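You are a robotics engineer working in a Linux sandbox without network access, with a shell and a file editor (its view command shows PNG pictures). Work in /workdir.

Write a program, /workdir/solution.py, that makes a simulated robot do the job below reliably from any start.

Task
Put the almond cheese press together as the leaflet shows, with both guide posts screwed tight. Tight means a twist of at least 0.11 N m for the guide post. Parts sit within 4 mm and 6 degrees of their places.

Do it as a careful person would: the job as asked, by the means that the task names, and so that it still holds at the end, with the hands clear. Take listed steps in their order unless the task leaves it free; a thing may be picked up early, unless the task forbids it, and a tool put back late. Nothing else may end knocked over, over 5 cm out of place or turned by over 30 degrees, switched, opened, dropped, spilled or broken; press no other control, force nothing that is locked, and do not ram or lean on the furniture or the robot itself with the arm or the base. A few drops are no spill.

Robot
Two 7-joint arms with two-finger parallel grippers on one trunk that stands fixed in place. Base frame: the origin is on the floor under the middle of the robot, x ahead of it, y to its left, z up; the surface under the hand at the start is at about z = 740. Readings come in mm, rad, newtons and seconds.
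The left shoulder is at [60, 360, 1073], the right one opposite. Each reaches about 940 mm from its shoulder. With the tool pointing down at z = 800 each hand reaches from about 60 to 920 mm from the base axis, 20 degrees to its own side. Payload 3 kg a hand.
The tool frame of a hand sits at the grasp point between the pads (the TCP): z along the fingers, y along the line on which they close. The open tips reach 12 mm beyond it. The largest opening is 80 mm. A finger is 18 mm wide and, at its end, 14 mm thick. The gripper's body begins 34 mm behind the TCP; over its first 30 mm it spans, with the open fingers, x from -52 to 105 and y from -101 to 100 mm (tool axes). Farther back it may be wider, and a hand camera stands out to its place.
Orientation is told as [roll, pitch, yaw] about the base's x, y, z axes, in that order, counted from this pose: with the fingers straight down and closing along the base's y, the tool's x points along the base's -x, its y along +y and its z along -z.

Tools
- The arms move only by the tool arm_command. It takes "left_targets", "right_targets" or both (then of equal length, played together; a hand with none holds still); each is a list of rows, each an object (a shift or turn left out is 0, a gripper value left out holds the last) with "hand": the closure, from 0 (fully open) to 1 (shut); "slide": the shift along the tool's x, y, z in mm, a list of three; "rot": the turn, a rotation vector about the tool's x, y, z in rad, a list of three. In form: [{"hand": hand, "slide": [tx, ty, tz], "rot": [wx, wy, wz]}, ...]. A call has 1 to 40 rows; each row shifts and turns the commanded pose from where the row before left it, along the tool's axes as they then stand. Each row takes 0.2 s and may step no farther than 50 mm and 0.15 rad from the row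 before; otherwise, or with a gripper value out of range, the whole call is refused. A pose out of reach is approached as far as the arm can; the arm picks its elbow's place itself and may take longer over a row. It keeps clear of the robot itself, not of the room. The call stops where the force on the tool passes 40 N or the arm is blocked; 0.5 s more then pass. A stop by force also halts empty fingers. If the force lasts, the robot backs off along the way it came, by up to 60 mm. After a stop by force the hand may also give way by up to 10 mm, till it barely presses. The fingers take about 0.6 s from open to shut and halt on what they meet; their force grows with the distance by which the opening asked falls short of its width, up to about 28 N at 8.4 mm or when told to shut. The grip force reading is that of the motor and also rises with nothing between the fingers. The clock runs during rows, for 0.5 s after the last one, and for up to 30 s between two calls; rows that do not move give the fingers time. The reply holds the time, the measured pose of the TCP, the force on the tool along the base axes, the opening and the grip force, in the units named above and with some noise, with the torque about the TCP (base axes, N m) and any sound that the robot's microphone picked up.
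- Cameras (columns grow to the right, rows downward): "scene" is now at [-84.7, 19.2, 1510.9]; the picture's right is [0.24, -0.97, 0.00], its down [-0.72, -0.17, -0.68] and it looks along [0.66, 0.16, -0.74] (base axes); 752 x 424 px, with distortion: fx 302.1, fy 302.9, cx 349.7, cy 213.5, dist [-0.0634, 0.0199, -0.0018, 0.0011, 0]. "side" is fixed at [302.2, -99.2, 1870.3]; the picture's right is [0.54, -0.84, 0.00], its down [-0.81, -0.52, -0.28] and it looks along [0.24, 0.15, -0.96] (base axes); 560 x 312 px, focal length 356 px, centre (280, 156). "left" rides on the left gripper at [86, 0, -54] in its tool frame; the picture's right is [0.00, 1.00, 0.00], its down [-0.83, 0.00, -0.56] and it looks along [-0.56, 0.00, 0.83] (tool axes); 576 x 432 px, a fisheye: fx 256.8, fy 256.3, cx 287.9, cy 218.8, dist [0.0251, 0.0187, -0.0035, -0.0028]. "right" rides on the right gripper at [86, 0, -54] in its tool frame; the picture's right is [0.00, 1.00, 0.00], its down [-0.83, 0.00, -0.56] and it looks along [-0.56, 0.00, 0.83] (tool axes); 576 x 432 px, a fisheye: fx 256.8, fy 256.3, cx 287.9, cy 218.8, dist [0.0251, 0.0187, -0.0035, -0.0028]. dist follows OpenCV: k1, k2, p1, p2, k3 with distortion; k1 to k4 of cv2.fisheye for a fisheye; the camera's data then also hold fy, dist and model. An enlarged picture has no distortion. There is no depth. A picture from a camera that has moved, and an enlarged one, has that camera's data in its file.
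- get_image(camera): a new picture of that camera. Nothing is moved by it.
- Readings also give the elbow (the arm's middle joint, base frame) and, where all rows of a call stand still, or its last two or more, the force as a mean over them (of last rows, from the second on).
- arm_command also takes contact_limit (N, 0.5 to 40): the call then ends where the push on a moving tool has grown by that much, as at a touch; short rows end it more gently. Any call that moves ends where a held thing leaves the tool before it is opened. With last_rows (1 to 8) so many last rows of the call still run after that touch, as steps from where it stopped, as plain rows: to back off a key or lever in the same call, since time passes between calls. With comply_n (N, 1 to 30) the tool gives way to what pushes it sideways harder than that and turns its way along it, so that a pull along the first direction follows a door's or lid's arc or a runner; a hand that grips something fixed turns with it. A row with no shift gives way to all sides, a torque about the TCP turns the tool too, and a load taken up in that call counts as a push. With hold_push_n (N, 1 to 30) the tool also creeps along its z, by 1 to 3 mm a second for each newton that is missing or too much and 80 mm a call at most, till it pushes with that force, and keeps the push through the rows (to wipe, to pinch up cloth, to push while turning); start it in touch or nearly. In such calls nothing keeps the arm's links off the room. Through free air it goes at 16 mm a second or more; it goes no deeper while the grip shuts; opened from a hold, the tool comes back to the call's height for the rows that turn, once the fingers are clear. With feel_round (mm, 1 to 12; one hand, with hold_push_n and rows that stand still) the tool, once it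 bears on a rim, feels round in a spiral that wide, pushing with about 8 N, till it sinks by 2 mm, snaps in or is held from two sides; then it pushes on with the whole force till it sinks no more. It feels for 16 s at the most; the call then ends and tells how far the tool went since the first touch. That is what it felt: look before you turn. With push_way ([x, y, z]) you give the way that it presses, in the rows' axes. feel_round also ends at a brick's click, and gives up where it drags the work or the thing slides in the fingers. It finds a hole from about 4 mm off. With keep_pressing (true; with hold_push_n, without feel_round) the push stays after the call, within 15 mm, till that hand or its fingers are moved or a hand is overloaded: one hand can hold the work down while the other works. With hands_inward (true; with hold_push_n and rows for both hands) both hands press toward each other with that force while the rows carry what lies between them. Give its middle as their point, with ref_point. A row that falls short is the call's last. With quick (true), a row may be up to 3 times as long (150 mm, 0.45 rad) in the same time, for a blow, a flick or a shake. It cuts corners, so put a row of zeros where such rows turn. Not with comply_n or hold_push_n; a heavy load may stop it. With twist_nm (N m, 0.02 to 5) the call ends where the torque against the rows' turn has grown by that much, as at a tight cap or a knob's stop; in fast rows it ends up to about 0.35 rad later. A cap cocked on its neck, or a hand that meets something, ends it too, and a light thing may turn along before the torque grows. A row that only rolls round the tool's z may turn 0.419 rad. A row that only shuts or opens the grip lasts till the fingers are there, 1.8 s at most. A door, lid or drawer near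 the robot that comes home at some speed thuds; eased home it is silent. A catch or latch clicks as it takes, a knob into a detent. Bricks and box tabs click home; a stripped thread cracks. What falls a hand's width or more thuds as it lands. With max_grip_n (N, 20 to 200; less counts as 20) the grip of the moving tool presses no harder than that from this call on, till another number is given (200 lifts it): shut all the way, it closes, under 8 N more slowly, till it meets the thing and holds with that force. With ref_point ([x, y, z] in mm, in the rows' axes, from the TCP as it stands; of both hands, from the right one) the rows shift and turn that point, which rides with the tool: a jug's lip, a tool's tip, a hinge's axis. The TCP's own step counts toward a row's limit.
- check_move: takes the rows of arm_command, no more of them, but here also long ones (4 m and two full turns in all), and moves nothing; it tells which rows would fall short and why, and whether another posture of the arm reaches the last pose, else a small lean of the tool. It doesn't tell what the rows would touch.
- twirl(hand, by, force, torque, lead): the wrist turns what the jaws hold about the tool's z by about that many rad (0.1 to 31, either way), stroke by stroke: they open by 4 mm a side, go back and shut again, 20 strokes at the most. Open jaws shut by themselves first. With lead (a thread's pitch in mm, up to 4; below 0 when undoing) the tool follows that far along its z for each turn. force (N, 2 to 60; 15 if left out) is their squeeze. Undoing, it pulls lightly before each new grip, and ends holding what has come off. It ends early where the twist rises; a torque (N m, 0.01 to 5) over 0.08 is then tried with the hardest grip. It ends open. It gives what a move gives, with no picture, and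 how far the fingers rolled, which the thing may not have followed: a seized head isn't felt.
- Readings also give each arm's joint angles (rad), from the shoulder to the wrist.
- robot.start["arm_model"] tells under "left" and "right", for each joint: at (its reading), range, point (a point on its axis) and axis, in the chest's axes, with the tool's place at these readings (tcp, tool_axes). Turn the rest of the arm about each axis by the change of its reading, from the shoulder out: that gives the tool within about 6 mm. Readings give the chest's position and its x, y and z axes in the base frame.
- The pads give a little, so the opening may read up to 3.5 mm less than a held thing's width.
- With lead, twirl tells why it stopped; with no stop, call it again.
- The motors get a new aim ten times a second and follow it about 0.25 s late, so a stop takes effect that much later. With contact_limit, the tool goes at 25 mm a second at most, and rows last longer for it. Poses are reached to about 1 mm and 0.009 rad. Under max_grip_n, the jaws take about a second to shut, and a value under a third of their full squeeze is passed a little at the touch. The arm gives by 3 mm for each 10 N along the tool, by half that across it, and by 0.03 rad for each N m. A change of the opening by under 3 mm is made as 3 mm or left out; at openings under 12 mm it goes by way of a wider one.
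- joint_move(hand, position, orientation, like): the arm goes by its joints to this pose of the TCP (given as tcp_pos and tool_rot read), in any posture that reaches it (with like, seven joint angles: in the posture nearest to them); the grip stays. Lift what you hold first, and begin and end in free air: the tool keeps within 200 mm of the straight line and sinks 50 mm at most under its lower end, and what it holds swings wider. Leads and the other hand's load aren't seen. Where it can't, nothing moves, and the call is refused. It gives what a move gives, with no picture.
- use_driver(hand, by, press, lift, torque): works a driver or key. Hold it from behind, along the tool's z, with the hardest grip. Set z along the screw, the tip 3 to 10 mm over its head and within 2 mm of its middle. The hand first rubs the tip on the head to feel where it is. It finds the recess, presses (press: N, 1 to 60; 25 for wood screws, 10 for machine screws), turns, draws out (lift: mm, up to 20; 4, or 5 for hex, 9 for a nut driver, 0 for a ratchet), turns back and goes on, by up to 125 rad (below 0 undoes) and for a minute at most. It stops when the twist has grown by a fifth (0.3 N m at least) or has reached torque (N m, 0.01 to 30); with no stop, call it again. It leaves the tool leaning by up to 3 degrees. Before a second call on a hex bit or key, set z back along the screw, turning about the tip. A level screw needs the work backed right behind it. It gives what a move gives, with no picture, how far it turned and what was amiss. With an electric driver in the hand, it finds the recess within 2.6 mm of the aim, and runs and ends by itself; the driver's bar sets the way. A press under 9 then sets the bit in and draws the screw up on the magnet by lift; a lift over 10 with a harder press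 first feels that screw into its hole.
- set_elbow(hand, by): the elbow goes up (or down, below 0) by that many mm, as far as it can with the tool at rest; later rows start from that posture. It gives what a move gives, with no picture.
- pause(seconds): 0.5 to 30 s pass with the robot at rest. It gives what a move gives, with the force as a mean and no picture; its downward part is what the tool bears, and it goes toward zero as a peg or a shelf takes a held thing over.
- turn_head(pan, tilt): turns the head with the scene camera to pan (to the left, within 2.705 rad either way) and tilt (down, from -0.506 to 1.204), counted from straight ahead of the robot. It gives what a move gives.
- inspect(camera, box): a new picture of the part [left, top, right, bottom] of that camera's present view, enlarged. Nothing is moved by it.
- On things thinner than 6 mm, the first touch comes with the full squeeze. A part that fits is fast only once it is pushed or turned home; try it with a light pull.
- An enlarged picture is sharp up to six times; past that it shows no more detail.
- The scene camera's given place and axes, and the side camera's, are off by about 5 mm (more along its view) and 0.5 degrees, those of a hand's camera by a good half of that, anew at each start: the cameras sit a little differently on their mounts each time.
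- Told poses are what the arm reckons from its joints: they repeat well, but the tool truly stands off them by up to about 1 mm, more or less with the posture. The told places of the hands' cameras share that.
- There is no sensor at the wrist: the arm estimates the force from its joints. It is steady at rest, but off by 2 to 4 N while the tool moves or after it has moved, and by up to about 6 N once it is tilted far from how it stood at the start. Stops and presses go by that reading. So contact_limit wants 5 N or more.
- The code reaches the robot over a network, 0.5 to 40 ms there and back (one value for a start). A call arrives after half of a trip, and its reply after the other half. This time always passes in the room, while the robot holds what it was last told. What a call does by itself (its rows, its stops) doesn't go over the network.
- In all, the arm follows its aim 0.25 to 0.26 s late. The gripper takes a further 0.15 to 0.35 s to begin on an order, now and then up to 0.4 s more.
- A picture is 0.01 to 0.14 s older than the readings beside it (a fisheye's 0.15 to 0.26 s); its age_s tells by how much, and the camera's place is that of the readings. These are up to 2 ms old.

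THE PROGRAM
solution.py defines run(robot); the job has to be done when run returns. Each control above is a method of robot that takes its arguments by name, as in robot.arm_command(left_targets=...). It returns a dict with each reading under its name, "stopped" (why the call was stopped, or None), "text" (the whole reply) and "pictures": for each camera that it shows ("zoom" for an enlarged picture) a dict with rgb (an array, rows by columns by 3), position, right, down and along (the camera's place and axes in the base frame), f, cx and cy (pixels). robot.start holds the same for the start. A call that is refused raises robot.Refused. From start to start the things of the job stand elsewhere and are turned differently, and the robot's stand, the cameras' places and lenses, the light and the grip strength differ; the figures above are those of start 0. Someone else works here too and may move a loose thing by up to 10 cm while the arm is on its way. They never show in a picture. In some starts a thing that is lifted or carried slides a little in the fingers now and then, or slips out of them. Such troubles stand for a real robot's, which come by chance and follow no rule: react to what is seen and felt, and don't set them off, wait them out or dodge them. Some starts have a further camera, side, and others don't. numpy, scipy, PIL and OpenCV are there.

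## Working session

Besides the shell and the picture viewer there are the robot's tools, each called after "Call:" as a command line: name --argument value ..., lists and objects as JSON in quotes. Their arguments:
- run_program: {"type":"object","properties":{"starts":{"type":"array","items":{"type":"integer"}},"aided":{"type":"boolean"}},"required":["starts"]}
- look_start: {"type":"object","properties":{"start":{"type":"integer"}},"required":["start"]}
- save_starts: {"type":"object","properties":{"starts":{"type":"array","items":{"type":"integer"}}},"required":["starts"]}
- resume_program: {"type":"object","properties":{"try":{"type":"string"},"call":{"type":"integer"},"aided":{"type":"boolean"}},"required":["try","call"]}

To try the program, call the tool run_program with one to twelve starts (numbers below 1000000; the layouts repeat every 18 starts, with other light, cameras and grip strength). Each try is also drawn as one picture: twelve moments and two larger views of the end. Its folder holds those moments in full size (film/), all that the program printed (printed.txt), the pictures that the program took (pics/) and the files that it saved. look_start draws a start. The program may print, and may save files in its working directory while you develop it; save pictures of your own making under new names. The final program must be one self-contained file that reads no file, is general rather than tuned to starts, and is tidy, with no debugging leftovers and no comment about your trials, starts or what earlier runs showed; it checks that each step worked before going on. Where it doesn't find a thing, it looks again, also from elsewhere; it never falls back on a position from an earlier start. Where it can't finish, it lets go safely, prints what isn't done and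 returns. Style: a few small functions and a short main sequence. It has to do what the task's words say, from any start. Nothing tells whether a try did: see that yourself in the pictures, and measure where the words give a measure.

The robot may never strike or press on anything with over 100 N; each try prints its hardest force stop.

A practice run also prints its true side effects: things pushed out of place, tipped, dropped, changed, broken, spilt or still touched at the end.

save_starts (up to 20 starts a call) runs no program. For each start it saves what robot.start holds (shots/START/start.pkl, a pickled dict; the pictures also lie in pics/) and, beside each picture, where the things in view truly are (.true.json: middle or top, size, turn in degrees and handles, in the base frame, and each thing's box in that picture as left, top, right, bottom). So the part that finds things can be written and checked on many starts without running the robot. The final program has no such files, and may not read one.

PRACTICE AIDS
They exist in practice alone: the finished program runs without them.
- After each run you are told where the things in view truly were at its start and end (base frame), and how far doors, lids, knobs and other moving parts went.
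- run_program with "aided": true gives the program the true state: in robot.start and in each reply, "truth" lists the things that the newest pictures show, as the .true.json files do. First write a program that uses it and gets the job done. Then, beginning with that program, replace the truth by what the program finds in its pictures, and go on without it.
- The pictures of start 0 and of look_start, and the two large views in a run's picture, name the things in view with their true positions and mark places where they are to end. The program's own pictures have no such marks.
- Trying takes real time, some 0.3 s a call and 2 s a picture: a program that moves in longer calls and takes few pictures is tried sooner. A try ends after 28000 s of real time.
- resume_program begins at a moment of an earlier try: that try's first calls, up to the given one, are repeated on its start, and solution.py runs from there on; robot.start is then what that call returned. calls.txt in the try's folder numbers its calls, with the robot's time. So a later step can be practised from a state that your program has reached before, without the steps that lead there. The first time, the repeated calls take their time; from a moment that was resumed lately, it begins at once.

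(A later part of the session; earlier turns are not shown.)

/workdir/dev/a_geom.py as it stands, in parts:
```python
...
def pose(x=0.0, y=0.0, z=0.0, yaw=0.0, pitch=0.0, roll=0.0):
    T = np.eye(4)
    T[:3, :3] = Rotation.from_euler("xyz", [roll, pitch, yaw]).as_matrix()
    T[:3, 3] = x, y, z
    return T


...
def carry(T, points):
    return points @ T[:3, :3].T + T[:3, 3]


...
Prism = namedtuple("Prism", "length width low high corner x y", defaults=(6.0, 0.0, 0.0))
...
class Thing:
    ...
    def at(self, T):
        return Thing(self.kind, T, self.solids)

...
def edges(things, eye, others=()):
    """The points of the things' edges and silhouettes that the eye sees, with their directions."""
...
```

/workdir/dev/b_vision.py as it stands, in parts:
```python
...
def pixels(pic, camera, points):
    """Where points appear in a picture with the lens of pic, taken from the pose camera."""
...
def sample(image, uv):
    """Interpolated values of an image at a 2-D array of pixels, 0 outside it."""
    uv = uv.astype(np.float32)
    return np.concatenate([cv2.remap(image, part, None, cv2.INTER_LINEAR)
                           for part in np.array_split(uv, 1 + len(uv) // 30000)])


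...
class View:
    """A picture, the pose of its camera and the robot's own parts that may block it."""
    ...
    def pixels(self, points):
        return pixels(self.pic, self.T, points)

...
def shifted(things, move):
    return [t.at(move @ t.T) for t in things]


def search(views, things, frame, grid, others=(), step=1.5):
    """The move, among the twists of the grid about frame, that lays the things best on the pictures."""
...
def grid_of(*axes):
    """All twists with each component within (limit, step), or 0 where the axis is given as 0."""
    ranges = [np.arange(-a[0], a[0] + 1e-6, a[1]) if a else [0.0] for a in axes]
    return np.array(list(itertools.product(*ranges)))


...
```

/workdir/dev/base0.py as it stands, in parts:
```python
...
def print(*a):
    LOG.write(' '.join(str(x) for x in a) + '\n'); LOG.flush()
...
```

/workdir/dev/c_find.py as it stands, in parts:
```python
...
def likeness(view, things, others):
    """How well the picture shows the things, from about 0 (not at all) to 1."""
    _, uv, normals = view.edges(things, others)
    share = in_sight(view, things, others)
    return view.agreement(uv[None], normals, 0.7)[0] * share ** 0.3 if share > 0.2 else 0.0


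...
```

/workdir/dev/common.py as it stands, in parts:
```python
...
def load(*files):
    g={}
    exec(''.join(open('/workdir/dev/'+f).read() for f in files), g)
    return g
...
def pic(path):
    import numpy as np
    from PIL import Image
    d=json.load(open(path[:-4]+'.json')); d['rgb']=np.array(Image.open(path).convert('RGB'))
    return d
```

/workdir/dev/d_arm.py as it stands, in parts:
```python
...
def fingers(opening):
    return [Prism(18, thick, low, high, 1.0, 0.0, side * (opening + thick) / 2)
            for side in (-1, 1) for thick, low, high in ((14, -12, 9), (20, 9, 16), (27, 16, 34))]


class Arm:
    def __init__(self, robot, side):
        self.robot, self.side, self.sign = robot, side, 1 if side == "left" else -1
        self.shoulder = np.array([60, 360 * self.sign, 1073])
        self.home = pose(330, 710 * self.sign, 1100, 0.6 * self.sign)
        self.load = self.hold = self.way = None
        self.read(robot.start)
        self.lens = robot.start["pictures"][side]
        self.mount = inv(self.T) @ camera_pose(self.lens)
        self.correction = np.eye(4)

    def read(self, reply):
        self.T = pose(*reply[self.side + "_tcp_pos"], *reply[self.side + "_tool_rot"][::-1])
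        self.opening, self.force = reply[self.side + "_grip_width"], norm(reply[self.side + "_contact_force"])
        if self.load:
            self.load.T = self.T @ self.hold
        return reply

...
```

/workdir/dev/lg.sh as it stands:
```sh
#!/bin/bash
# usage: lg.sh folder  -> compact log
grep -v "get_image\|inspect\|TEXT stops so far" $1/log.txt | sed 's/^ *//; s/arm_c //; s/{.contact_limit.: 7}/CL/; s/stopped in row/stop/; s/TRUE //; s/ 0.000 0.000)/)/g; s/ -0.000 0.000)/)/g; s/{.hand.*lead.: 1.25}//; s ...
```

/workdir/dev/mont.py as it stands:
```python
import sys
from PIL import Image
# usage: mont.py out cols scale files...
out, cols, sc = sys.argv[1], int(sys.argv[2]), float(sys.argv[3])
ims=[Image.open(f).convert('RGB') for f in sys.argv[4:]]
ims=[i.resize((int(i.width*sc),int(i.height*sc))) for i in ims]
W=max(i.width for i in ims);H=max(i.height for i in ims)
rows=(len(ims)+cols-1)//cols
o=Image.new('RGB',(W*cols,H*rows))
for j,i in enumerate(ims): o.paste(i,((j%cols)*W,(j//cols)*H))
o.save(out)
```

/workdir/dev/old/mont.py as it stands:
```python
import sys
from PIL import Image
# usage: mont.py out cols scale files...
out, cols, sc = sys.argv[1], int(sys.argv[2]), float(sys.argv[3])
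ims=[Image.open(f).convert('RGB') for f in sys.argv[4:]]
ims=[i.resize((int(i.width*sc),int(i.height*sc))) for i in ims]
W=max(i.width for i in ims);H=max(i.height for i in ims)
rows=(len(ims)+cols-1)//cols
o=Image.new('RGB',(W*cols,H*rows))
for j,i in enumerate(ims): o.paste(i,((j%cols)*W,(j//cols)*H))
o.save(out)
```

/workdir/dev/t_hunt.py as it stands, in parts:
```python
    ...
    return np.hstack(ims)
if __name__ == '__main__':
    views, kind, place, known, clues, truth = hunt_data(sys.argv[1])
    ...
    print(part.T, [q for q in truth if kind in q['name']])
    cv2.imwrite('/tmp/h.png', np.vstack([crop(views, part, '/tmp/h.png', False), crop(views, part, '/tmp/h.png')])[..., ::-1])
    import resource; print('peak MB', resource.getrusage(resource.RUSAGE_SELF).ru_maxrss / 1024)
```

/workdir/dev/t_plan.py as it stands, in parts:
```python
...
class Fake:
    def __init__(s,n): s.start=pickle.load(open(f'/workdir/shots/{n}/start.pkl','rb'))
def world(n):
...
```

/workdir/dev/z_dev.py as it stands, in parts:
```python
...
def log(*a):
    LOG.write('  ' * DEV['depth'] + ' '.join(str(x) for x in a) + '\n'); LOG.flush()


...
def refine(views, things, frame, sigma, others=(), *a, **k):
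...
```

```bash
cd /workdir/runs; cat > ../dev/t_stat.py <<'EOF'
import sys, re, numpy as np, collections
np.set_printoptions(precision=1, suppress=True, linewidth=200)
for d in sys.argv[1:]:
    L = [l.strip() for l in open(d + '/log.txt')]
    holds = collections.defaultdict(list); side = None; sights = []; downs = []
    for i, l in enumerate(L):
        if l.startswith('> check_hold'): side = l.split()[-1]
        if l.startswith('hold') and l.split()[1] in ('post', 'mould', 'follower', 'weight'):
            holds[side].append([float(x) for x in l.split('[')[1].split()[:3]])
        if l.startswith('> sight'):
            kind = re.search(r'\) (\w+)\(', l.split('))')[1] and ') ' + l.split(')) ')[1]).group(1); arm = l.split()[3][0]
            fits = []
            for m in L[i + 1:]:
                if m.startswith('>'): break
                if m.startswith('fit') and 'err' in m: fits.append(m)
            if len(fits) > 1: sights.append('%s:%s%s' % (arm, kind[:2], np.array([float(x) for x in fits[1].split('err [')[1].rstrip(']').split()])))
        if l.startswith('= bring_down'): downs.append(float(l.split()[-1]))
    print(d, [l for l in L if l.startswith('corr')][0][5:].replace("'", '')[:110])
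    print('   hold', {k: np.median(v, 0) for k, v in holds.items()}, 'downs', np.round(downs).astype(int)[:30])
    print('   ', ' '.join(sights[:13]))
EOF
python3 ../dev/t_stat.py 014_start*; grep -h "LOADED" 014*/log.txt | sed 's/^ *LOADED //' | sort | awk '{k=$1; if(c[k]++<4) print}' | cut -c1-120
```

```text
014_start100 [[0.04 0.33 -2.97 | -0.0016 0.0013 0.0020], [-2.10 -0.86 -2.72 | -0.0023 -0.0012 -0.0045], [0.38 0.31 4.71 | -
   hold {'left': array([-0.1,  0. ,  0.6]), 'right': array([ 0. , -0.9, -0.2])} downs [ 0  0  1  0  0  1  0  0  0  0  0 -1]
    l:ba[-0.  -0.8] l:po[-0.1 -0.5] l:ba[-0.4 -0.5] l:po[-0.   0.7] l:ba[0.1 0.2] l:tr[-0.3  0.3] l:tr[-0.3  0.3] r:mo[ 0.6 -1.6] r:mo[ 0.8 -1.3] l:po[-0.1  0.2] l:po[-0.1  1.1] r:bo[ 1.3 -1.4] l:bo[ 0.4 -0.1]
014_start101 [[2.19 0.10 2.95 | 0.0003 0.0004 -0.0022], [-5.09 -0.61 3.80 | -0.0009 0.0038 -0.0049], [-1.57 2.25 -4.02 | -0
   hold {'left': array([0.2, 0.5, 0.7]), 'right': array([-0. , -1.5, -0.5])} downs [ 0  0  1  0  0  0  3  0  0  0 -1  0  0 -2]
    l:ba[0.5 2.5] l:po[-0.   2.8] l:ba[0.9 2.6] l:po[0.2 3. ] l:ba[0.3 1.8] r:tr[-1.1  2.2] r:tr[ 1.2 -1.6] l:tr[-0.6  2.6] l:mo[0.2 2.9] r:mo[ 0.8 -0.4] l:po[1.3 3.9] r:bo[0.8 0.7] r:bo[ 2.5 -0.6]
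014_start102 [[0.03 -0.91 6.35 | -0.0007 0.0063 0.0015], [1.15 -2.53 -6.42 | -0.0048 0.0075 0.0023], [1.03 -1.35 4.28 | 0.0
   hold {'left': array([ 0.1, -0.7,  0.1]), 'right': array([ 0.2, -1.3,  0.2])} downs [-2 -1  1  1  1  0  1  0  0]
    l:ba[-0.5 -1.4] l:po[-0.  -1.1] l:ba[-0.6 -1.3] l:po[-0.7 -1. ] l:ba[-0.1 -1. ] l:tr[-0.3 -2. ] l:tr[ 1.3 -2.6] l:mo[-0.4 -1.1] r:mo[ 1.4 -0.5] l:po[-1.  -0.5]
014_start103 [[1.24 -0.57 -5.95 | -0.0004 0.0006 -0.0019], [-1.92 0.63 2.49 | -0.0041 0.0018 -0.0028], [0.77 -1.97 3.34 | 0
   hold {'left': array([ 0.1, -0.3,  0.1])} downs [0 1 0]
    l:ba[-0.2 -0.5] l:po[-0.8 -0.1] l:ba[-1.8 -0.5] r:po[0.5 1.2] l:ba[-1.1  0.3]
014_start104 [[1.04 1.00 1.68 | -0.0047 -0.0027 -0.0033], [-1.82 2.14 -2.49 | 0.0017 -0.0020 -0.0040], [-0.74 1.05 -4.27 | 
   hold {'left': array([-0.3,  0.5,  0.1])} downs [0 0 1 0 0 0 0]
    l:ba[-1.6  1.1] l:po[-1.2  1. ] l:ba[0.4 1.4] l:po[-0.3  1.7] l:ba[-0.3  0.5] l:tr[-0.3  1.3] l:tr[-1.   1.1] l:mo[-0.5  1. ] l:mo[0.  1.1]
014_start105 [[1.45 -0.28 -2.99 | 0.0019 -0.0041 -0.0037], [2.41 2.31 -4.54 | 0.0051 0.0083 -0.0071], [0.50 -1.22 -11.99 | 
   hold {'left': array([-0.1,  0. , -0.3]), 'right': array([-0.3,  0.2, -0. ])} downs [-1  0  8  0  0  1  3 -1 -1  0  0 51 51 51  5 49 49 50  0 51 51 51  1]
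    l:ba[-0.8 -1.4] l:po[-2.  -1.1] l:ba[-2.1 -1. ] r:po[-0.1 -0.5] l:ba[-1.9 -0.9] l:tr[-1.7 -1.1] l:tr[-1.7 -1.1] l:tr[-2.  -0.9] l:tr[-2.4 -0.7] l:tr[-2.  -1.2] l:mo[-1.7 -1.3] l:mo[-1.6 -1.4] l:mo[-1.3 -1.3]
014_start106 [[1.54 -2.23 1.94 | -0.0004 0.0054 -0.0008], [-0.61 1.17 -5.45 | 0.0023 0.0031 0.0033], [0.17 -0.41 -5.08 | 0.
   hold {'left': array([-0.1, -0.7,  0.8]), 'right': array([ 0.4, -0.1, -0. ])} downs [ 0  0  1  0  3  1  1  1  2  0  0  0  1 13 13 14 -5 12 12 13 -5 -4 -4 -4]
    l:ba[-0.2  1.4] l:po[-0.4  1.4] l:po[-0.2  1.7] l:ba[-0.6  1. ] r:po[-0.1 -0. ] l:ba[-0.6  1.4] l:tr[-0.4  1.2] l:tr[0.  0.9] l:mo[0.3 1.1] l:mo[-0.   0.5] l:po[-0.1  0.7] r:bo[-0.5 -0.1] l:bo[-0.6  1. ]
014_start107 [[-2.26 1.22 -0.05 | 0.0012 -0.0025 0.0006], [0.17 0.04 -2.86 | 0.0018 0.0037 -0.0014], [-0.02 -3.14 1.52 | 0.
   hold {'left': array([ 0. ,  0.8, -0.7]), 'right': array([ 0.9, -1.2, -0.5])} downs [-1  0  0  3 -3  3  0  0  0  0 67 66 66 66 66 66  0 65 67  4  2]
    l:ba[ 1.2 -0.3] l:po[1.7 0.1] l:ba[ 3.3 -0.1] r:po[1.5 1.1] l:ba[ 1.9 -0.5] l:tr[2.3 0.2] r:tr[0.2 1.4] l:tr[-1.5 -1.6] l:mo[1.7 0.5] r:mo[1.  1.3] l:po[ 3.9 -0.6] l:po[ 3.8 -0.5] l:po[ 3.8 -0.7]
014_start108 [[-1.71 0.60 -1.39 | 0.0025 0.0029 0.0053], [-0.05 1.27 -0.26 | 0.0020 0.0019 -0.0003], [-0.65 -1.86 5.83 | -0
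   hold {'left': array([-0.1,  0.6,  0.4]), 'right': array([-0.1, -0.8,  0.8])} downs [ 0  1  1  0  1  1  0  1 -1  0  0 -1]
    l:ba[1.1 0.1] r:po[ 0.7 -0.6] l:ba[ 1.3 -0.2] l:po[1.1 0.3] l:ba[ 1.  -0.8] r:tr[1.3 0.2] r:tr[-0.  -0.5] l:mo[ 0.8 -0.7] r:mo[ 0.2 -0.4] l:po[1.3 0.4] r:bo[0.8 1.2] r:bo[ 0.4 -0.6] r:po[ 1.3 -0.7]
014_start109 [[1.18 -3.25 1.43 | 0.0039 -0.0005 -0.0030], [-0.45 1.42 -6.12 | -0.0012 -0.0047 -0.0030], [-0.98 -0.33 2.08 |
   hold {'left': array([-0.4,  0.1, -0.1])} downs [-1  1]
    l:ba[ 0.3 -0.7]
014_start110 [[1.31 -0.78 3.88 | -0.0050 0.0023 -0.0006], [-0.50 0.73 -2.40 | 0.0006 -0.0010 0.0005], [-0.20 -3.57 -0.31 | 
   hold {'left': array([-0.2,  0.2,  0.2])} downs [0 0 1]
    l:ba[ 1.3 -0.6] l:po[ 0.6 -0.4] l:ba[ 0.8 -0. ] l:po[1.6 0.1] l:ba[1.2 0.4]
014_start111 [[1.18 -0.98 1.16 | 0.0030 -0.0001 -0.0018], [-0.92 4.37 -6.27 | 0.0022 0.0022 0.0029], [0.35 0.43 -4.13 | -0.
   hold {'left': array([ 1. , -0.4,  0.1]), 'right': array([-0.3,  0. ,  0.3])} downs [ 0  0  0 -1  1  3  0  0  0]
    l:ba[-1.5 -0.7] l:po[-2.5 -1.2] l:ba[-2.9 -0.6] r:po[-0.5 -0.7] l:ba[-3.  -1.2] r:tr[ 0.2 -0.5] l:tr[-2.7 -1. ] l:tr[-2.8 -1.2] l:mo[-2.2 -1.7] r:mo[-0.7 -0.7]
bar shift [ 0.04 -0.3 ] like 0.00 sight 0.07 off-like [0. 0. 0. 0.]
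bar shift [ 1.36 -0.43] like 0.00 sight 0.05 off-like [0. 0. 0. 0.]
bar shift [ 4.5 22.5] like 0.00 sight 0.09 off-like [0.01 0.   0.   0.  ]
bar shift [ 7.5 16.5] like 0.00 sight 0.12 off-like [0.02 0.   0.   0.  ]
board shift [0. 0.] like 0.00 sight 0.00 off-like [0. 0. 0. 0.]
board shift [0. 0.] like 0.00 sight 0.00 off-like [0. 0. 0. 0.]
board shift [0. 0.] like 0.00 sight 0.00 off-like [0. 0. 0. 0.]
board shift [0. 0.] like 0.00 sight 0.00 off-like [0. 0. 0. 0.]
follower shift [ 0.03 -0.07] like 0.53 sight 0.70 off-like [0.04 0.13 0.03 0.16]
follower shift [ 0.04 -0.38] like 0.55 sight 0.67 off-like [0.07 0.17 0.01 0.18]
follower shift [ 0.1  -0.05] like 0.59 sight 0.66 off-like [0.05 0.14 0.02 0.15]
follower shift [ 0.24 -0.58] like 0.53 sight 0.67 off-like [0.05 0.17 0.08 0.12]
mould shift [ 0.04 -0.04] like 0.57 sight 0.57 off-like [ 0.05  0.26 -0.02  0.2 ]
mould shift [ 0.05 -0.07] like 0.57 sight 0.58 off-like [ 0.03  0.28 -0.    0.22]
mould shift [ 0.09 -0.2 ] like 0.52 sight 0.62 off-like [0.07 0.13 0.03 0.17]
mould shift [ 0.12 -0.07] like 0.53 sight 0.53 off-like [0.08 0.19 0.05 0.24]
post shift [ 0.04 -0.22] like 0.67 sight 0.74 off-like [0.13 0.36 0.17 0.38]
post shift [ 0.13 -0.29] like 0.65 sight 0.75 off-like [0.13 0.34 0.16 0.39]
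post shift [ 0.25 -0.09] like 0.57 sight 0.37 off-like [0.07 0.4  0.09 0.4 ]
post shift [-0.03 -0.11] like 0.68 sight 0.74 off-like [0.14 0.35 0.17 0.39]
tray shift [ 0.33 -0.18] like 0.46 sight 0.25 off-like [0.06 0.   0.   0.18]
tray shift [ 0.48 -0.12] like 0.45 sight 0.26 off-like [0.09 0.   0.04 0.2 ]
tray shift [-0.13 -0.04] like 0.40 sight 0.26 off-like [0.   0.   0.05 0.18]
tray shift [-0.14  0.09] like 0.42 sight 0.26 off-like [0.04 0.   0.07 0.19]
weight shift [-0.05 -0.3 ] like 0.53 sight 0.59 off-like [0.08 0.11 0.08 0.14]
weight shift [-0.19  0.09] like 0.51 sight 0.54 off-like [0.03 0.17 0.05 0.17]
weight shift [-0.19 -0.13] like 0.53 sight 0.61 off-like [0.12 0.08 0.06 0.11]
weight shift [-0.34  0.23] like 0.49 sight 0.52 off-like [0.08 0.27 0.09 0.2 ]
```

```bash
cd /workdir/runs/014_start107; python3 ../../dev/mont.py /tmp/m.png 2 0.9 fit161.jpg fit162.jpg fit167.jpg fit174.jpg; ../../dev/lg.sh . 200 | sed -n '1,/^corr/p' | grep "fit\|corr"
```

```text
fit1 base(660.6 163.8 738.4 | 1.541) d [-0.22 0.26 -1.57 | 0.0000 0.0000 0.0064] q 0.87 like 0.76 [658.0, 163.0] z[740.0, 779.0] yaw -92.0 tilt 0 err [2.64 0.83]
fit2 base(658.3 161.3 738.4 | 1.543) d [-0.74 -1.39 -1.58 | 0.0000 0.0000 0.0081] q 0.72 like 0.73 [658.0, 163.0] z[740.0, 779.0] yaw -92.0 tilt 0 err [ 0.26 -1.75]
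fit3 base(659.7 161.8 738.2 | 1.542) d [-0.17 -0.78 -1.85 | 0.0000 0.0000 0.0078] q 0.77 like 0.74 [658.0, 163.0] z[740.0, 779.0] yaw -92.0 tilt 0 err [ 1.67 -1.16]
fit4 base(660.3 163.4 738.5 | 1.540) d [1.42 -1.30 -1.47 | 0.0000 0.0000 0.0053] q 0.79 like 0.76 [658.0, 163.0] z[740.0, 779.0] yaw -92.0 tilt 0 err [2.25 0.42]
fit5 base(659.8 165.2 738.8 | 1.542) d [1.20 -0.91 -1.24 | 0.0000 0.0000 -0.0130] q 0.90 like 0.78 [658.0, 163.0] z[740.0, 779.0] yaw -92.0 tilt 0 err [1.83 2.23]
fit6 base(658.1 166.2 738.6 | 1.543) d [0.11 0.76 -1.39 | 0.0000 0.0000 0.0084] q 0.84 like 0.79 [658.0, 163.0] z[740.0, 779.0] yaw -92.0 tilt 0 err [0.14 3.18]
fit7 base(657.9 163.7 740.0 | 1.544) d [0.09 0.06 0.00 | 0.0000 0.0000 0.0022] q 0.81 like 0.76 [658.0, 163.0] z[740.0, 779.0] yaw -92.0 tilt 0 err [-0.1   0.74]
fit8 base(659.7 165.6 739.6 | 1.534) d [-0.12 0.24 -0.44 | 0.0000 0.0000 -0.0103] q 0.81 like 0.78 [658.0, 163.0] z[740.0, 779.0] yaw -92.0 tilt 0 err [1.66 2.63]
fit9 base(662.6 162.3 740.0 | 1.535) d [0.58 -0.66 -0.03 | 0.0000 0.0000 0.0104] q 0.88 like 0.82 [658.0, 163.0] z[740.0, 779.0] yaw -92.0 tilt 0 err [ 4.59 -0.71]
fit10 base(661.6 164.5 739.6 | 1.535) d [0.74 0.31 -0.43 | 0.0000 0.0000 -0.0097] q 0.87 like 0.79 [658.0, 163.0] z[740.0, 779.0] yaw -92.0 tilt 0 err [3.61 1.49]
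fit11 base(659.8 165.1 739.5 | 1.534) d [-0.65 0.03 -0.47 | 0.0000 0.0000 0.0094] q 0.73 like 0.77 [658.0, 163.0] z[740.0, 779.0] yaw -92.0 tilt 0 err [1.85 2.09]
fit12 base(657.5 165.1 739.8 | 1.533) d [-0.63 0.36 -0.20 | 0.0000 0.0000 0.0082] q 0.80 like 0.78 [658.0, 163.0] z[740.0, 779.0] yaw -92.0 tilt 0 err [-0.49  2.12]
fit13 base(656.0 163.0 739.5 | 1.534) d [1.22 -0.02 -0.54 | 0.0000 0.0000 0.0099] q 0.74 like 0.79 [658.0, 163.0] z[740.0, 779.0] yaw -92.0 tilt 0 err [-2.02 -0.05]
fit14 base(659.2 162.2 740.0 | 1.533) d [-0.10 0.03 0.00 | 0.0000 0.0000 -0.0005] q 0.81 like 0.79 [658.0, 163.0] z[740.0, 779.0] yaw -92.0 tilt 0 err [ 1.22 -0.82]
fit15 base(653.3 162.2 739.7 | 1.535) d [-0.01 -0.05 -0.32 | 0.0000 0.0000 0.0028] q 0.84 like 0.76 [658.0, 163.0] z[740.0, 779.0] yaw -92.0 tilt 0 err [-4.73 -0.83]
fit16 base(659.2 162.2 740.0 | 1.533) d [0.00 0.00 0.00 | 0.0000 0.0000 -0.0000] q 0.86 like 0.76 [658.0, 163.0] z[740.0, 779.0] yaw -92.0 tilt 0 err [ 1.22 -0.82]
corr ['[-2.26 1.22 -0.05 | 0.0012 -0.0025 0.0006]', '[0.17 0.04 -2.86 | 0.0018 0.0037 -0.0014]', '[-0.02 -3.14 1.52 | 0.0010 0.0009 0.0019]']
```

View /tmp/m.png

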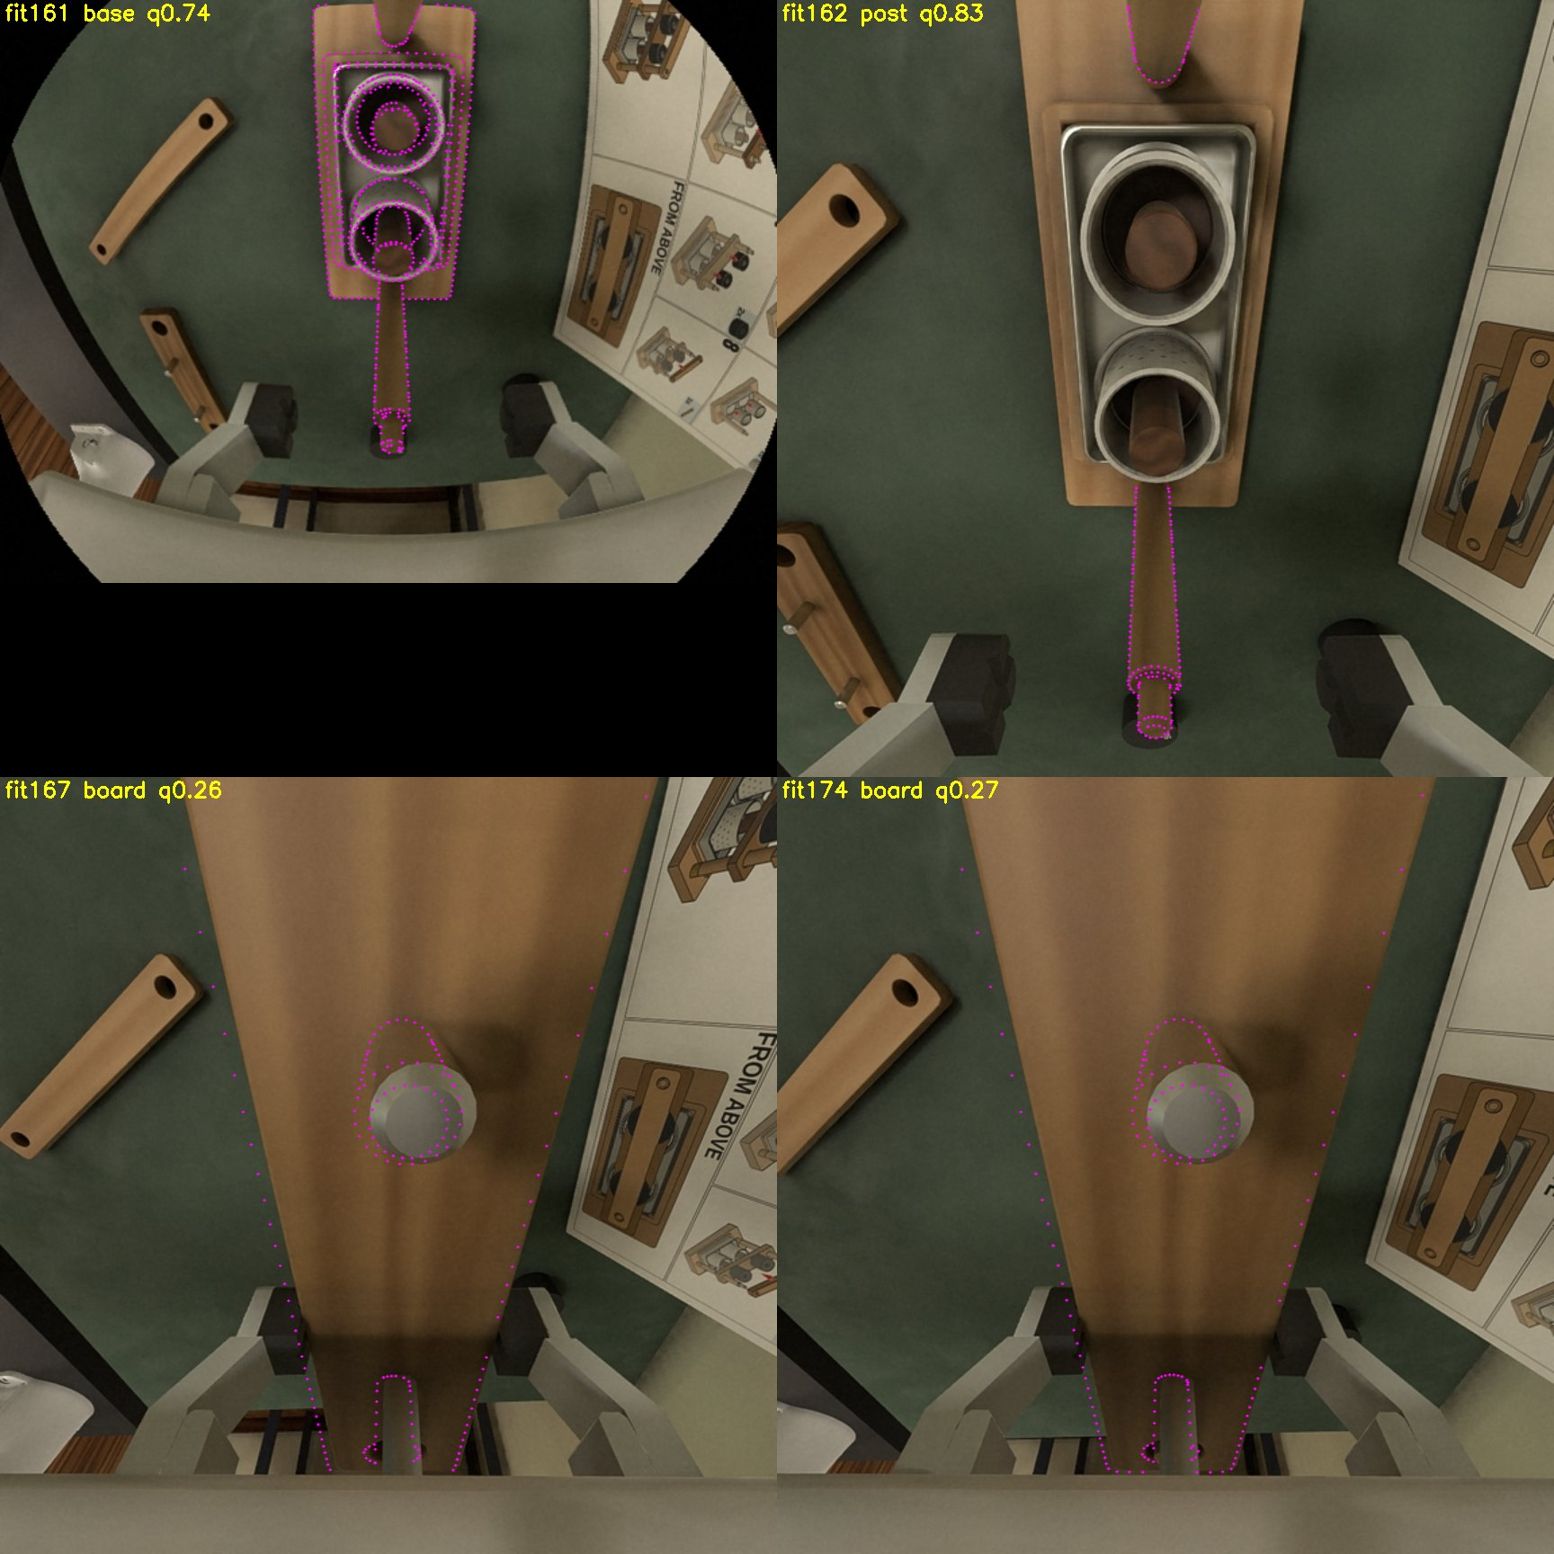

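```bash
cd /workdir/dev; ls ../shots | head -30 | tr '\n' ' '; ls ../runs/014_start107/pics | head -8; cat > t_fing.py <<'EOF'
from t_hunt import *
ims = []
for n, side in ((0, 'left'), (3, 'right'), (7, 'left')):
    st = pickle.load(open(f'/workdir/shots/{n}/start.pkl', 'rb'))
    p = st['pictures'][side]; T = pose(*st[side + '_tcp_pos'], *st[side + '_tool_rot'][::-1])
    v = View(p); row = []
    for sgn in (-1, 1):
        c = v.pixels(carry(T, np.array([[-5, sgn * 50, 6.]])))[0]; k = 6
        M = np.array([[k, 0, 330 - c[0] * k], [0, k, 270 - c[1] * k]])
        im = cv2.warpAffine(p['rgb'], M, (660, 540), flags=cv2.INTER_CUBIC)
        im = np.uint8(255 * (im / 255.) ** 0.7)
        if n != 7:
            for u in v.edges([Thing('hand', T, fingers(st[side + '_grip_width']))], (), 0.5)[1]: cv2.circle(im, tuple(int(x) for x in M @ [*u, 1]), 2, (255, 0, 255), -1)
        row.append(im)
    ims.append(np.hstack(row))
cv2.imwrite('/tmp/h.png', np.vstack(ims[::2])[..., ::-1])
EOF
python3 t_fing.py
```

```text
0 1 10 11 12 13 14 15 16 17 2 3 4 5 6 7 8 9 000_left.json
000_left.png
000_right.json
000_right.png
000_scene.json
000_scene.png
000_side.json
000_side.png
```

View /tmp/h.png

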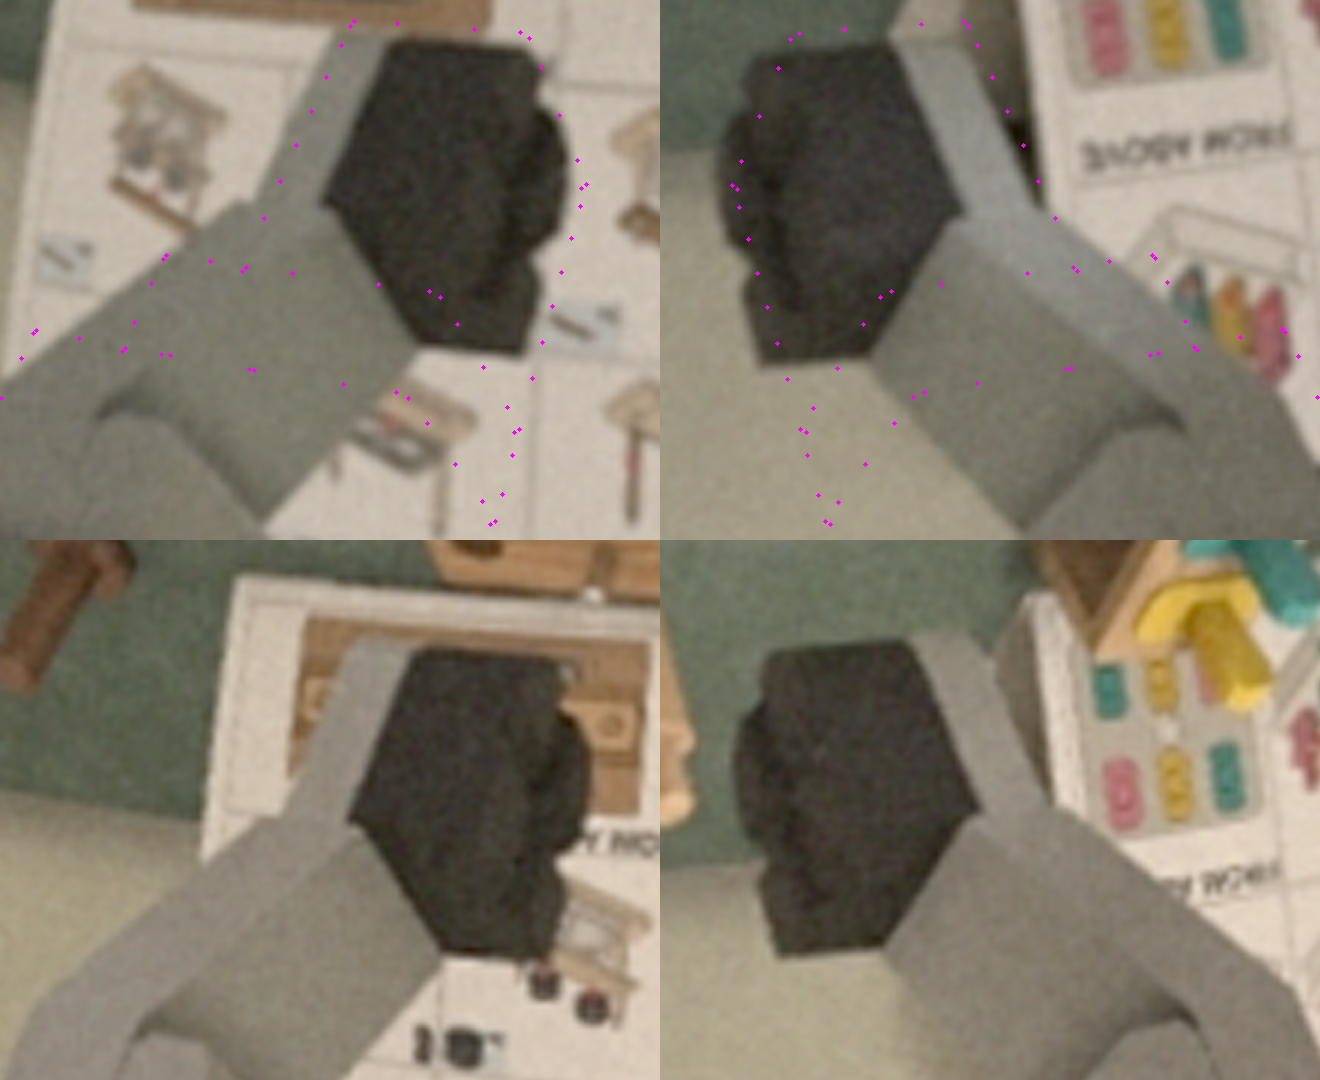

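```bash
cd /workdir/dev; cat t_cal.py; cat > t_pad.py <<'EOF'
from t_hunt import *
np.set_printoptions(precision=2, suppress=True, linewidth=200)
data = []
for n in range(18):
    st = pickle.load(open(f'/workdir/shots/{n}/start.pkl', 'rb'))
    for side in ('left', 'right'):
        data.append((View(st['pictures'][side]), pose(*st[side + '_tcp_pos'], *st[side + '_tool_rot'][::-1]), st[side + '_grip_width']))
def pads(T, w, L=17.5, outer=8.3, thick=7.0, lo=-9, hi=9):
    return Thing('pads', T, [Prism(L, thick, lo, hi, 0.3, 0.0, s * (w / 2 + outer - thick / 2)) for s in (-1, 1)])
def fit(v, P):
    T = P.T
    rough = search([v], [P], T, grid_of((7, 1), (7, 1), (7, 1), 0, 0, 0), (), 1.0)
    fine, _, q = refine([v], shifted([P], rough), T, [2, 2, 2, .005, .005, .005], (), (1.0, 0.6, 0.4))
    M = inv(T) @ fine @ rough @ T
    return np.r_[M[:3, 3], 1000 * Rotation.from_matrix(M[:3, :3]).as_rotvec(), q, likeness(v, shifted([P], fine @ rough), [])], P.at(fine @ rough @ T)
if __name__ == '__main__':
    for kw in (dict(), dict(thick=4), dict(thick=8), dict(L=17), dict(L=18), dict(outer=7.5), dict(outer=9), dict(lo=-8.5, hi=8.5), dict(lo=-9.3, hi=9.3)):
        r = np.array([fit(v, pads(T, w, **kw))[0] for v, T, w in data])
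        print(kw, r.mean(0), r.std(0))
    ims = []
    for v, T, w in data[:6]:
        P = fit(v, pads(T, w))[1]; row = []
        for sgn in (-1, 1):
            c = v.pixels(carry(P.T, np.array([[0, sgn * 44, 0.]])))[0]; k = 5
            M = np.array([[k, 0, 150 - c[0] * k], [0, k, 170 - c[1] * k]])
            im = np.uint8(255 * (cv2.warpAffine(v.pic['rgb'], M, (300, 340), flags=cv2.INTER_CUBIC) / 255.) ** 0.7)
            for u in v.edges([P], (), 0.5)[1]: cv2.circle(im, tuple(int(x) for x in M @ [*u, 1]), 2, (255, 0, 255), -1)
            row.append(im)
        ims.append(np.hstack(row))
    cv2.imwrite('/tmp/h.png', np.vstack([np.hstack(ims[:2]), np.hstack(ims[2:4])])[..., ::-1])
EOF
time python3 t_pad.py
```

```text
from common import *
import os,re
G=load('a_geom.py','b_vision.py','c_find.py','d_arm.py','e_cell.py'); globals().update(G)
np.set_printoptions(precision=2,suppress=True,linewidth=200)
def tv(T): return '[%.1f %.1f %.1f | %.4f %.4f %.4f]' % (*T[:3, 3], *Rotation.from_matrix(T[:3, :3]).as_rotvec())
r0=refine
def rr(*a,**k):
    o=r0(*a,**k); G['Q']=o[2]; return o
G['refine']=rr
for f in sys.argv[1:]:
    n=int(f.split('start')[1]); log=open(f+'/log.txt').read().splitlines()
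    ins=[l for l in log if ' inspect ' in l]; files=sorted(glob.glob(f+'/pics/*zoom.png'))
    cams=[re.search("'camera': '(\w+)'",l).group(1) for l in ins]
    groups={}
    for i,(c,p) in enumerate(zip(cams,files)):
        g=groups.setdefault(c,[])
        if len(g)<(2 if c=='scene' else 6) and (not g or g[-1][0]==i-1): g.append((i,p))
    halves=[View(pic(p)) for _,p in groups['scene']]
    base=detect(halves,'base',[])[0]; tb=[t for t in truth(n) if t['name']=='press base'][0]
    print(n,'head',base.xy-tb['centre'][:2])
    for c in ('right','left'):
        views=[View(pic(p)) for _,p in groups[c]]
        try: fix=align(views,base,[30,30,0,0,0,0.05],[3,3,4]+[0.007]*3)
        except Trouble: fix=np.eye(4)
        print('  ',c,len(views),tv(fix),'q%.2f'%G['Q'],'err',base.xy-tb['centre'][:2],'%.1f'%((np.degrees(heading(base.T))-tb['yaw']+90)%180-90))
    fix=align([max(halves,key=lambda v:in_sight(v,[base],[]))],base,[0]*6,[5,5,10]+[0.01]*3); print('   head',tv(fix),'q%.2f'%G['Q'])
{} [-2.05 -0.22 -3.64 -0.12 -0.07 -0.04  0.5   0.39] [2.98 2.12 2.94 0.93 0.31 0.66 0.07 0.04]
{'thick': 4} [-1.66 -0.16 -3.47 -0.24 -0.19  0.06  0.61  0.33] [3.38 2.05 3.21 1.27 0.28 0.95 0.08 0.03]
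{'thick': 8} [-1.87 -0.16 -3.55 -0.27 -0.04  0.11  0.61  0.43] [2.84 2.07 2.88 0.97 0.3  0.67 0.06 0.05]
{'L': 17} [-2.19 -0.17 -3.59 -0.03 -0.03 -0.17  0.52  0.38] [2.97 1.99 2.88 1.25 0.21 0.79 0.07 0.04]
{'L': 18} [-1.77 -0.2  -3.73  0.03 -0.16 -0.11  0.51  0.39] [2.96 2.13 2.9  1.23 0.22 0.79 0.06 0.04]
{'outer': 7.5} [-3.11 -0.19 -2.98  0.23 -0.01 -0.26  0.53  0.39] [2.71 2.07 2.98 1.21 0.27 0.85 0.07 0.04]
{'outer': 9} [-0.83 -0.19 -4.19 -0.24 -0.04  0.    0.51  0.38] [2.83 1.99 2.86 1.32 0.2  0.9  0.07 0.05]
{'lo': -8.5, 'hi': 8.5} [-1.84 -0.3  -3.19 -0.22  0.05  0.16  0.52  0.38] [2.98 2.18 2.95 0.98 0.26 0.67 0.07 0.03]
{'lo': -9.3, 'hi': 9.3} [-1.89 -0.12 -3.98  0.08 -0.1  -0.15  0.53  0.4 ] [2.89 1.91 2.95 1.08 0.22 0.69 0.08 0.04]
real	0m9.611s
user	0m8.873s
sys	0m1.046s
```

View /tmp/h.png

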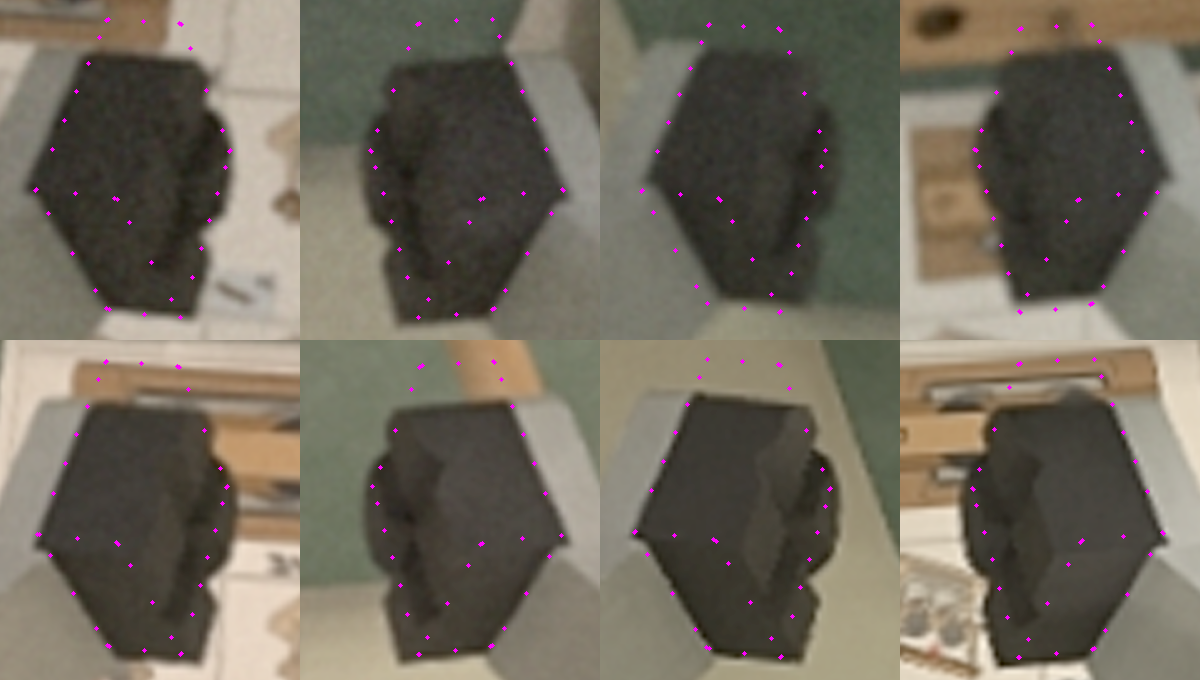

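```bash
cd /workdir/dev; cat > t_pad2.py <<'EOF'
from t_pad import *
base = dict(L=17.5, outer=10, thick=8, lo=-11, hi=4.5)
def ev(kw):
    r = np.array([fit(v, pads(T, w, **kw))[0] for v, T, w in data]); print(kw, r.mean(0), r.std(0)[:6]); return r
ev(base)
for k, vals in (('lo', (-12, -11.5, -10.5, -10, -9.5)), ('L', (16.5, 17, 18, 18.5, 19)), ('thick', (6, 7, 7.5, 8.5, 9)), ('outer', (9, 9.5, 10.5, 11))):
    for x in vals: ev({**base, k: x})
EOF
python3 t_pad2.py
```

```text
{'L': 17.5, 'outer': 10, 'thick': 8, 'lo': -11, 'hi': 4.5} [ 1.34 -0.19 -0.85  0.01  0.03  0.05  0.57  0.44] [2.97 2.12 3.2  1.64 0.33 1.07]
{'L': 17.5, 'outer': 10, 'thick': 8, 'lo': -12, 'hi': 4.5} [ 1.36 -0.32 -0.86  0.2   0.07 -0.15  0.52  0.42] [2.86 2.04 3.13 1.62 0.29 1.03]
{'L': 17.5, 'outer': 10, 'thick': 8, 'lo': -11.5, 'hi': 4.5} [ 1.34 -0.29 -0.84  0.23  0.06 -0.15  0.54  0.43] [2.86 2.11 3.17 1.85 0.25 1.2 ]
{'L': 17.5, 'outer': 10, 'thick': 8, 'lo': -10.5, 'hi': 4.5} [ 1.25 -0.16 -0.79 -0.76  0.06  0.41  0.58  0.43] [2.94 2.22 3.16 1.53 0.21 1.03]
{'L': 17.5, 'outer': 10, 'thick': 8, 'lo': -10, 'hi': 4.5} [ 0.8  -0.16 -0.89 -0.15  0.05  0.05  0.6   0.43] [2.95 2.14 3.13 1.59 0.22 1.05]
{'L': 17.5, 'outer': 10, 'thick': 8, 'lo': -9.5, 'hi': 4.5} [ 0.61 -0.16 -1.04 -0.14 -0.22  0.12  0.61  0.42] [2.97 2.1  3.15 1.27 0.24 0.93]
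{'L': 16.5, 'outer': 10, 'thick': 8, 'lo': -11, 'hi': 4.5} [ 0.73 -0.29 -0.64 -0.17 -0.02  0.09  0.54  0.42] [2.91 2.17 3.13 1.62 0.31 1.14]
{'L': 17, 'outer': 10, 'thick': 8, 'lo': -11, 'hi': 4.5} [ 1.07 -0.2  -0.71 -0.08  0.02  0.06  0.55  0.42] [3.02 2.19 3.15 1.59 0.28 0.95]
{'L': 18, 'outer': 10, 'thick': 8, 'lo': -11, 'hi': 4.5} [ 1.57 -0.19 -0.9   0.08  0.1  -0.06  0.59  0.44] [2.83 2.1  3.17 1.55 0.34 1.13]
{'L': 18.5, 'outer': 10, 'thick': 8, 'lo': -11, 'hi': 4.5} [ 1.49 -0.21 -0.92 -0.19 -0.03  0.13  0.59  0.46] [2.78 2.16 3.19 1.29 0.38 0.86]
{'L': 19, 'outer': 10, 'thick': 8, 'lo': -11, 'hi': 4.5} [ 1.57 -0.17 -1.02 -0.07 -0.11  0.03  0.63  0.45] [2.82 2.14 3.21 1.4  0.37 0.89]
{'L': 17.5, 'outer': 10, 'thick': 6, 'lo': -11, 'hi': 4.5} [ 1.53 -0.35 -0.74 -0.3   0.15  0.09  0.57  0.38] [2.98 2.37 3.16 1.57 0.29 1.17]
{'L': 17.5, 'outer': 10, 'thick': 7, 'lo': -11, 'hi': 4.5} [ 1.   -0.37 -0.67 -0.41  0.08  0.26  0.56  0.4 ] [3.02 2.27 3.16 1.34 0.33 0.95]
{'L': 17.5, 'outer': 10, 'thick': 7.5, 'lo': -11, 'hi': 4.5} [ 1.28 -0.16 -0.78 -0.42  0.06  0.24  0.56  0.41] [3.01 2.26 3.15 1.67 0.28 1.14]
{'L': 17.5, 'outer': 10, 'thick': 8.5, 'lo': -11, 'hi': 4.5} [ 1.33 -0.2  -0.72 -0.13  0.11  0.07  0.58  0.47] [2.8  2.18 3.13 1.28 0.32 0.84]
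{'L': 17.5, 'outer': 10, 'thick': 9, 'lo': -11, 'hi': 4.5} [ 0.93 -0.18 -0.77 -0.09  0.08  0.05  0.61  0.5 ] [2.89 2.1  3.11 1.13 0.32 0.75]
{'L': 17.5, 'outer': 9, 'thick': 8, 'lo': -11, 'hi': 4.5} [-0.31 -0.17  0.17 -0.06  0.09  0.01  0.56  0.45] [2.96 2.06 3.11 1.42 0.29 0.98]
{'L': 17.5, 'outer': 9.5, 'thick': 8, 'lo': -11, 'hi': 4.5} [ 0.58 -0.17 -0.34 -0.27  0.02  0.22  0.57  0.44] [2.83 2.09 3.22 1.6  0.32 1.03]
{'L': 17.5, 'outer': 10.5, 'thick': 8, 'lo': -11, 'hi': 4.5} [ 1.99 -0.2  -1.21 -0.37  0.02  0.22  0.55  0.43] [2.94 2.23 3.22 1.33 0.29 0.93]
{'L': 17.5, 'outer': 11, 'thick': 8, 'lo': -11, 'hi': 4.5} [ 2.49 -0.31 -1.64 -0.3   0.02  0.16  0.55  0.42] [2.73 2.39 3.11 1.35 0.25 0.82]
```

```bash
cd /workdir/dev; cat > t_pad3.py <<'EOF'
from t_pad import *
def lines(q, w):
    L, outer, inner, lo, hi = q; s = np.linspace(0.15, 0.85, 8)[:, None]; P, W = [], []
    for sg in (-1, 1):
        o, i = sg * (w / 2 + outer), sg * (w / 2 + inner)
        for a, b in (((-L / 2, o, lo), (-L / 2, o, hi)), ((-L / 2, o, hi), (L / 2, o, hi)), ((-L / 2, o, lo), (-L / 2, i, lo)), ((L / 2, o, hi), (L / 2, i, hi)),
                     ((L / 2, i, hi), (L / 2, i, hi - 4))):
            a, b = np.array(a), np.array(b); P.append(a + s * (b - a)); W.append(0 * s + (b - a) / norm(b - a))
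    return np.vstack(P), np.vstack(W)
q = np.array([18.5, 9.3, 0.8, -10.3, 4.5]); sh = np.array([fit(v, pads(T, w, L=18.5, outer=9.3, thick=9, lo=-10.5, hi=4.5))[0][:3] for v, T, w in data])
for span in (4, 3, 2, 2):
    hits = []
    for (v, T, w), d in zip(data, sh):
        P, W = lines(q, w); uv = v.pixels(carry(T, P + d)); al = v.pixels(carry(T, P + d + .1 * W)) - uv; n = al[:, ::-1] * [1, -1] / norm(al, axis=1, keepdims=True)
        st = np.linspace(-span, span, 61); line = uv[:, None] + st[None, :, None] * n[:, None]
        ch = norm(sample(v.colour, line + .8 * n[:, None]) - sample(v.colour, line - .8 * n[:, None]), axis=2)
        hits.append((line[np.arange(len(uv)), ch.argmax(1)], n))
    def res(x):
        out = [((v.pixels(carry(T, lines(x[:5], w)[0] + d)) - h) * n).sum(1) for (v, T, w), d, (h, n) in zip(data, x[5:].reshape(-1, 3), hits)]
        return np.r_[np.concatenate(out), x[5:] / 30]
    r = least_squares(res, np.r_[q, sh.ravel()], loss='soft_l1', f_scale=0.4, max_nfev=25); q, sh = r.x[:5], r.x[5:].reshape(-1, 3)
    print(q, sh.mean(0), sh.std(0), np.median(np.abs(r.fun[:-108]).reshape(36, 2, 5, 8), axis=(0, 1, 3)))
pickle.dump(sh, open('/tmp/sh.pkl', 'wb'))
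EOF
time python3 t_pad3.py
```

```text
[ 19.14   9.37   0.96 -10.03   3.94] [ 0.63 -0.11  0.02] [2.96 1.96 3.29] [0.13 0.19 0.37 0.3  0.21]
[19.11  9.28  0.88 -9.89  4.04] [ 0.46 -0.11  0.01] [2.95 1.96 3.28] [0.14 0.19 0.34 0.29 0.21]
[19.12  9.31  0.91 -9.91  4.01] [ 0.5  -0.11  0.01] [2.95 1.96 3.28] [0.14 0.18 0.35 0.29 0.21]
[19.11  9.28  0.89 -9.89  4.03] [ 0.46 -0.11  0.01] [2.95 1.96 3.28] [0.14 0.19 0.35 0.28 0.22]
real	0m13.650s
user	0m16.116s
sys	0m0.236s
```

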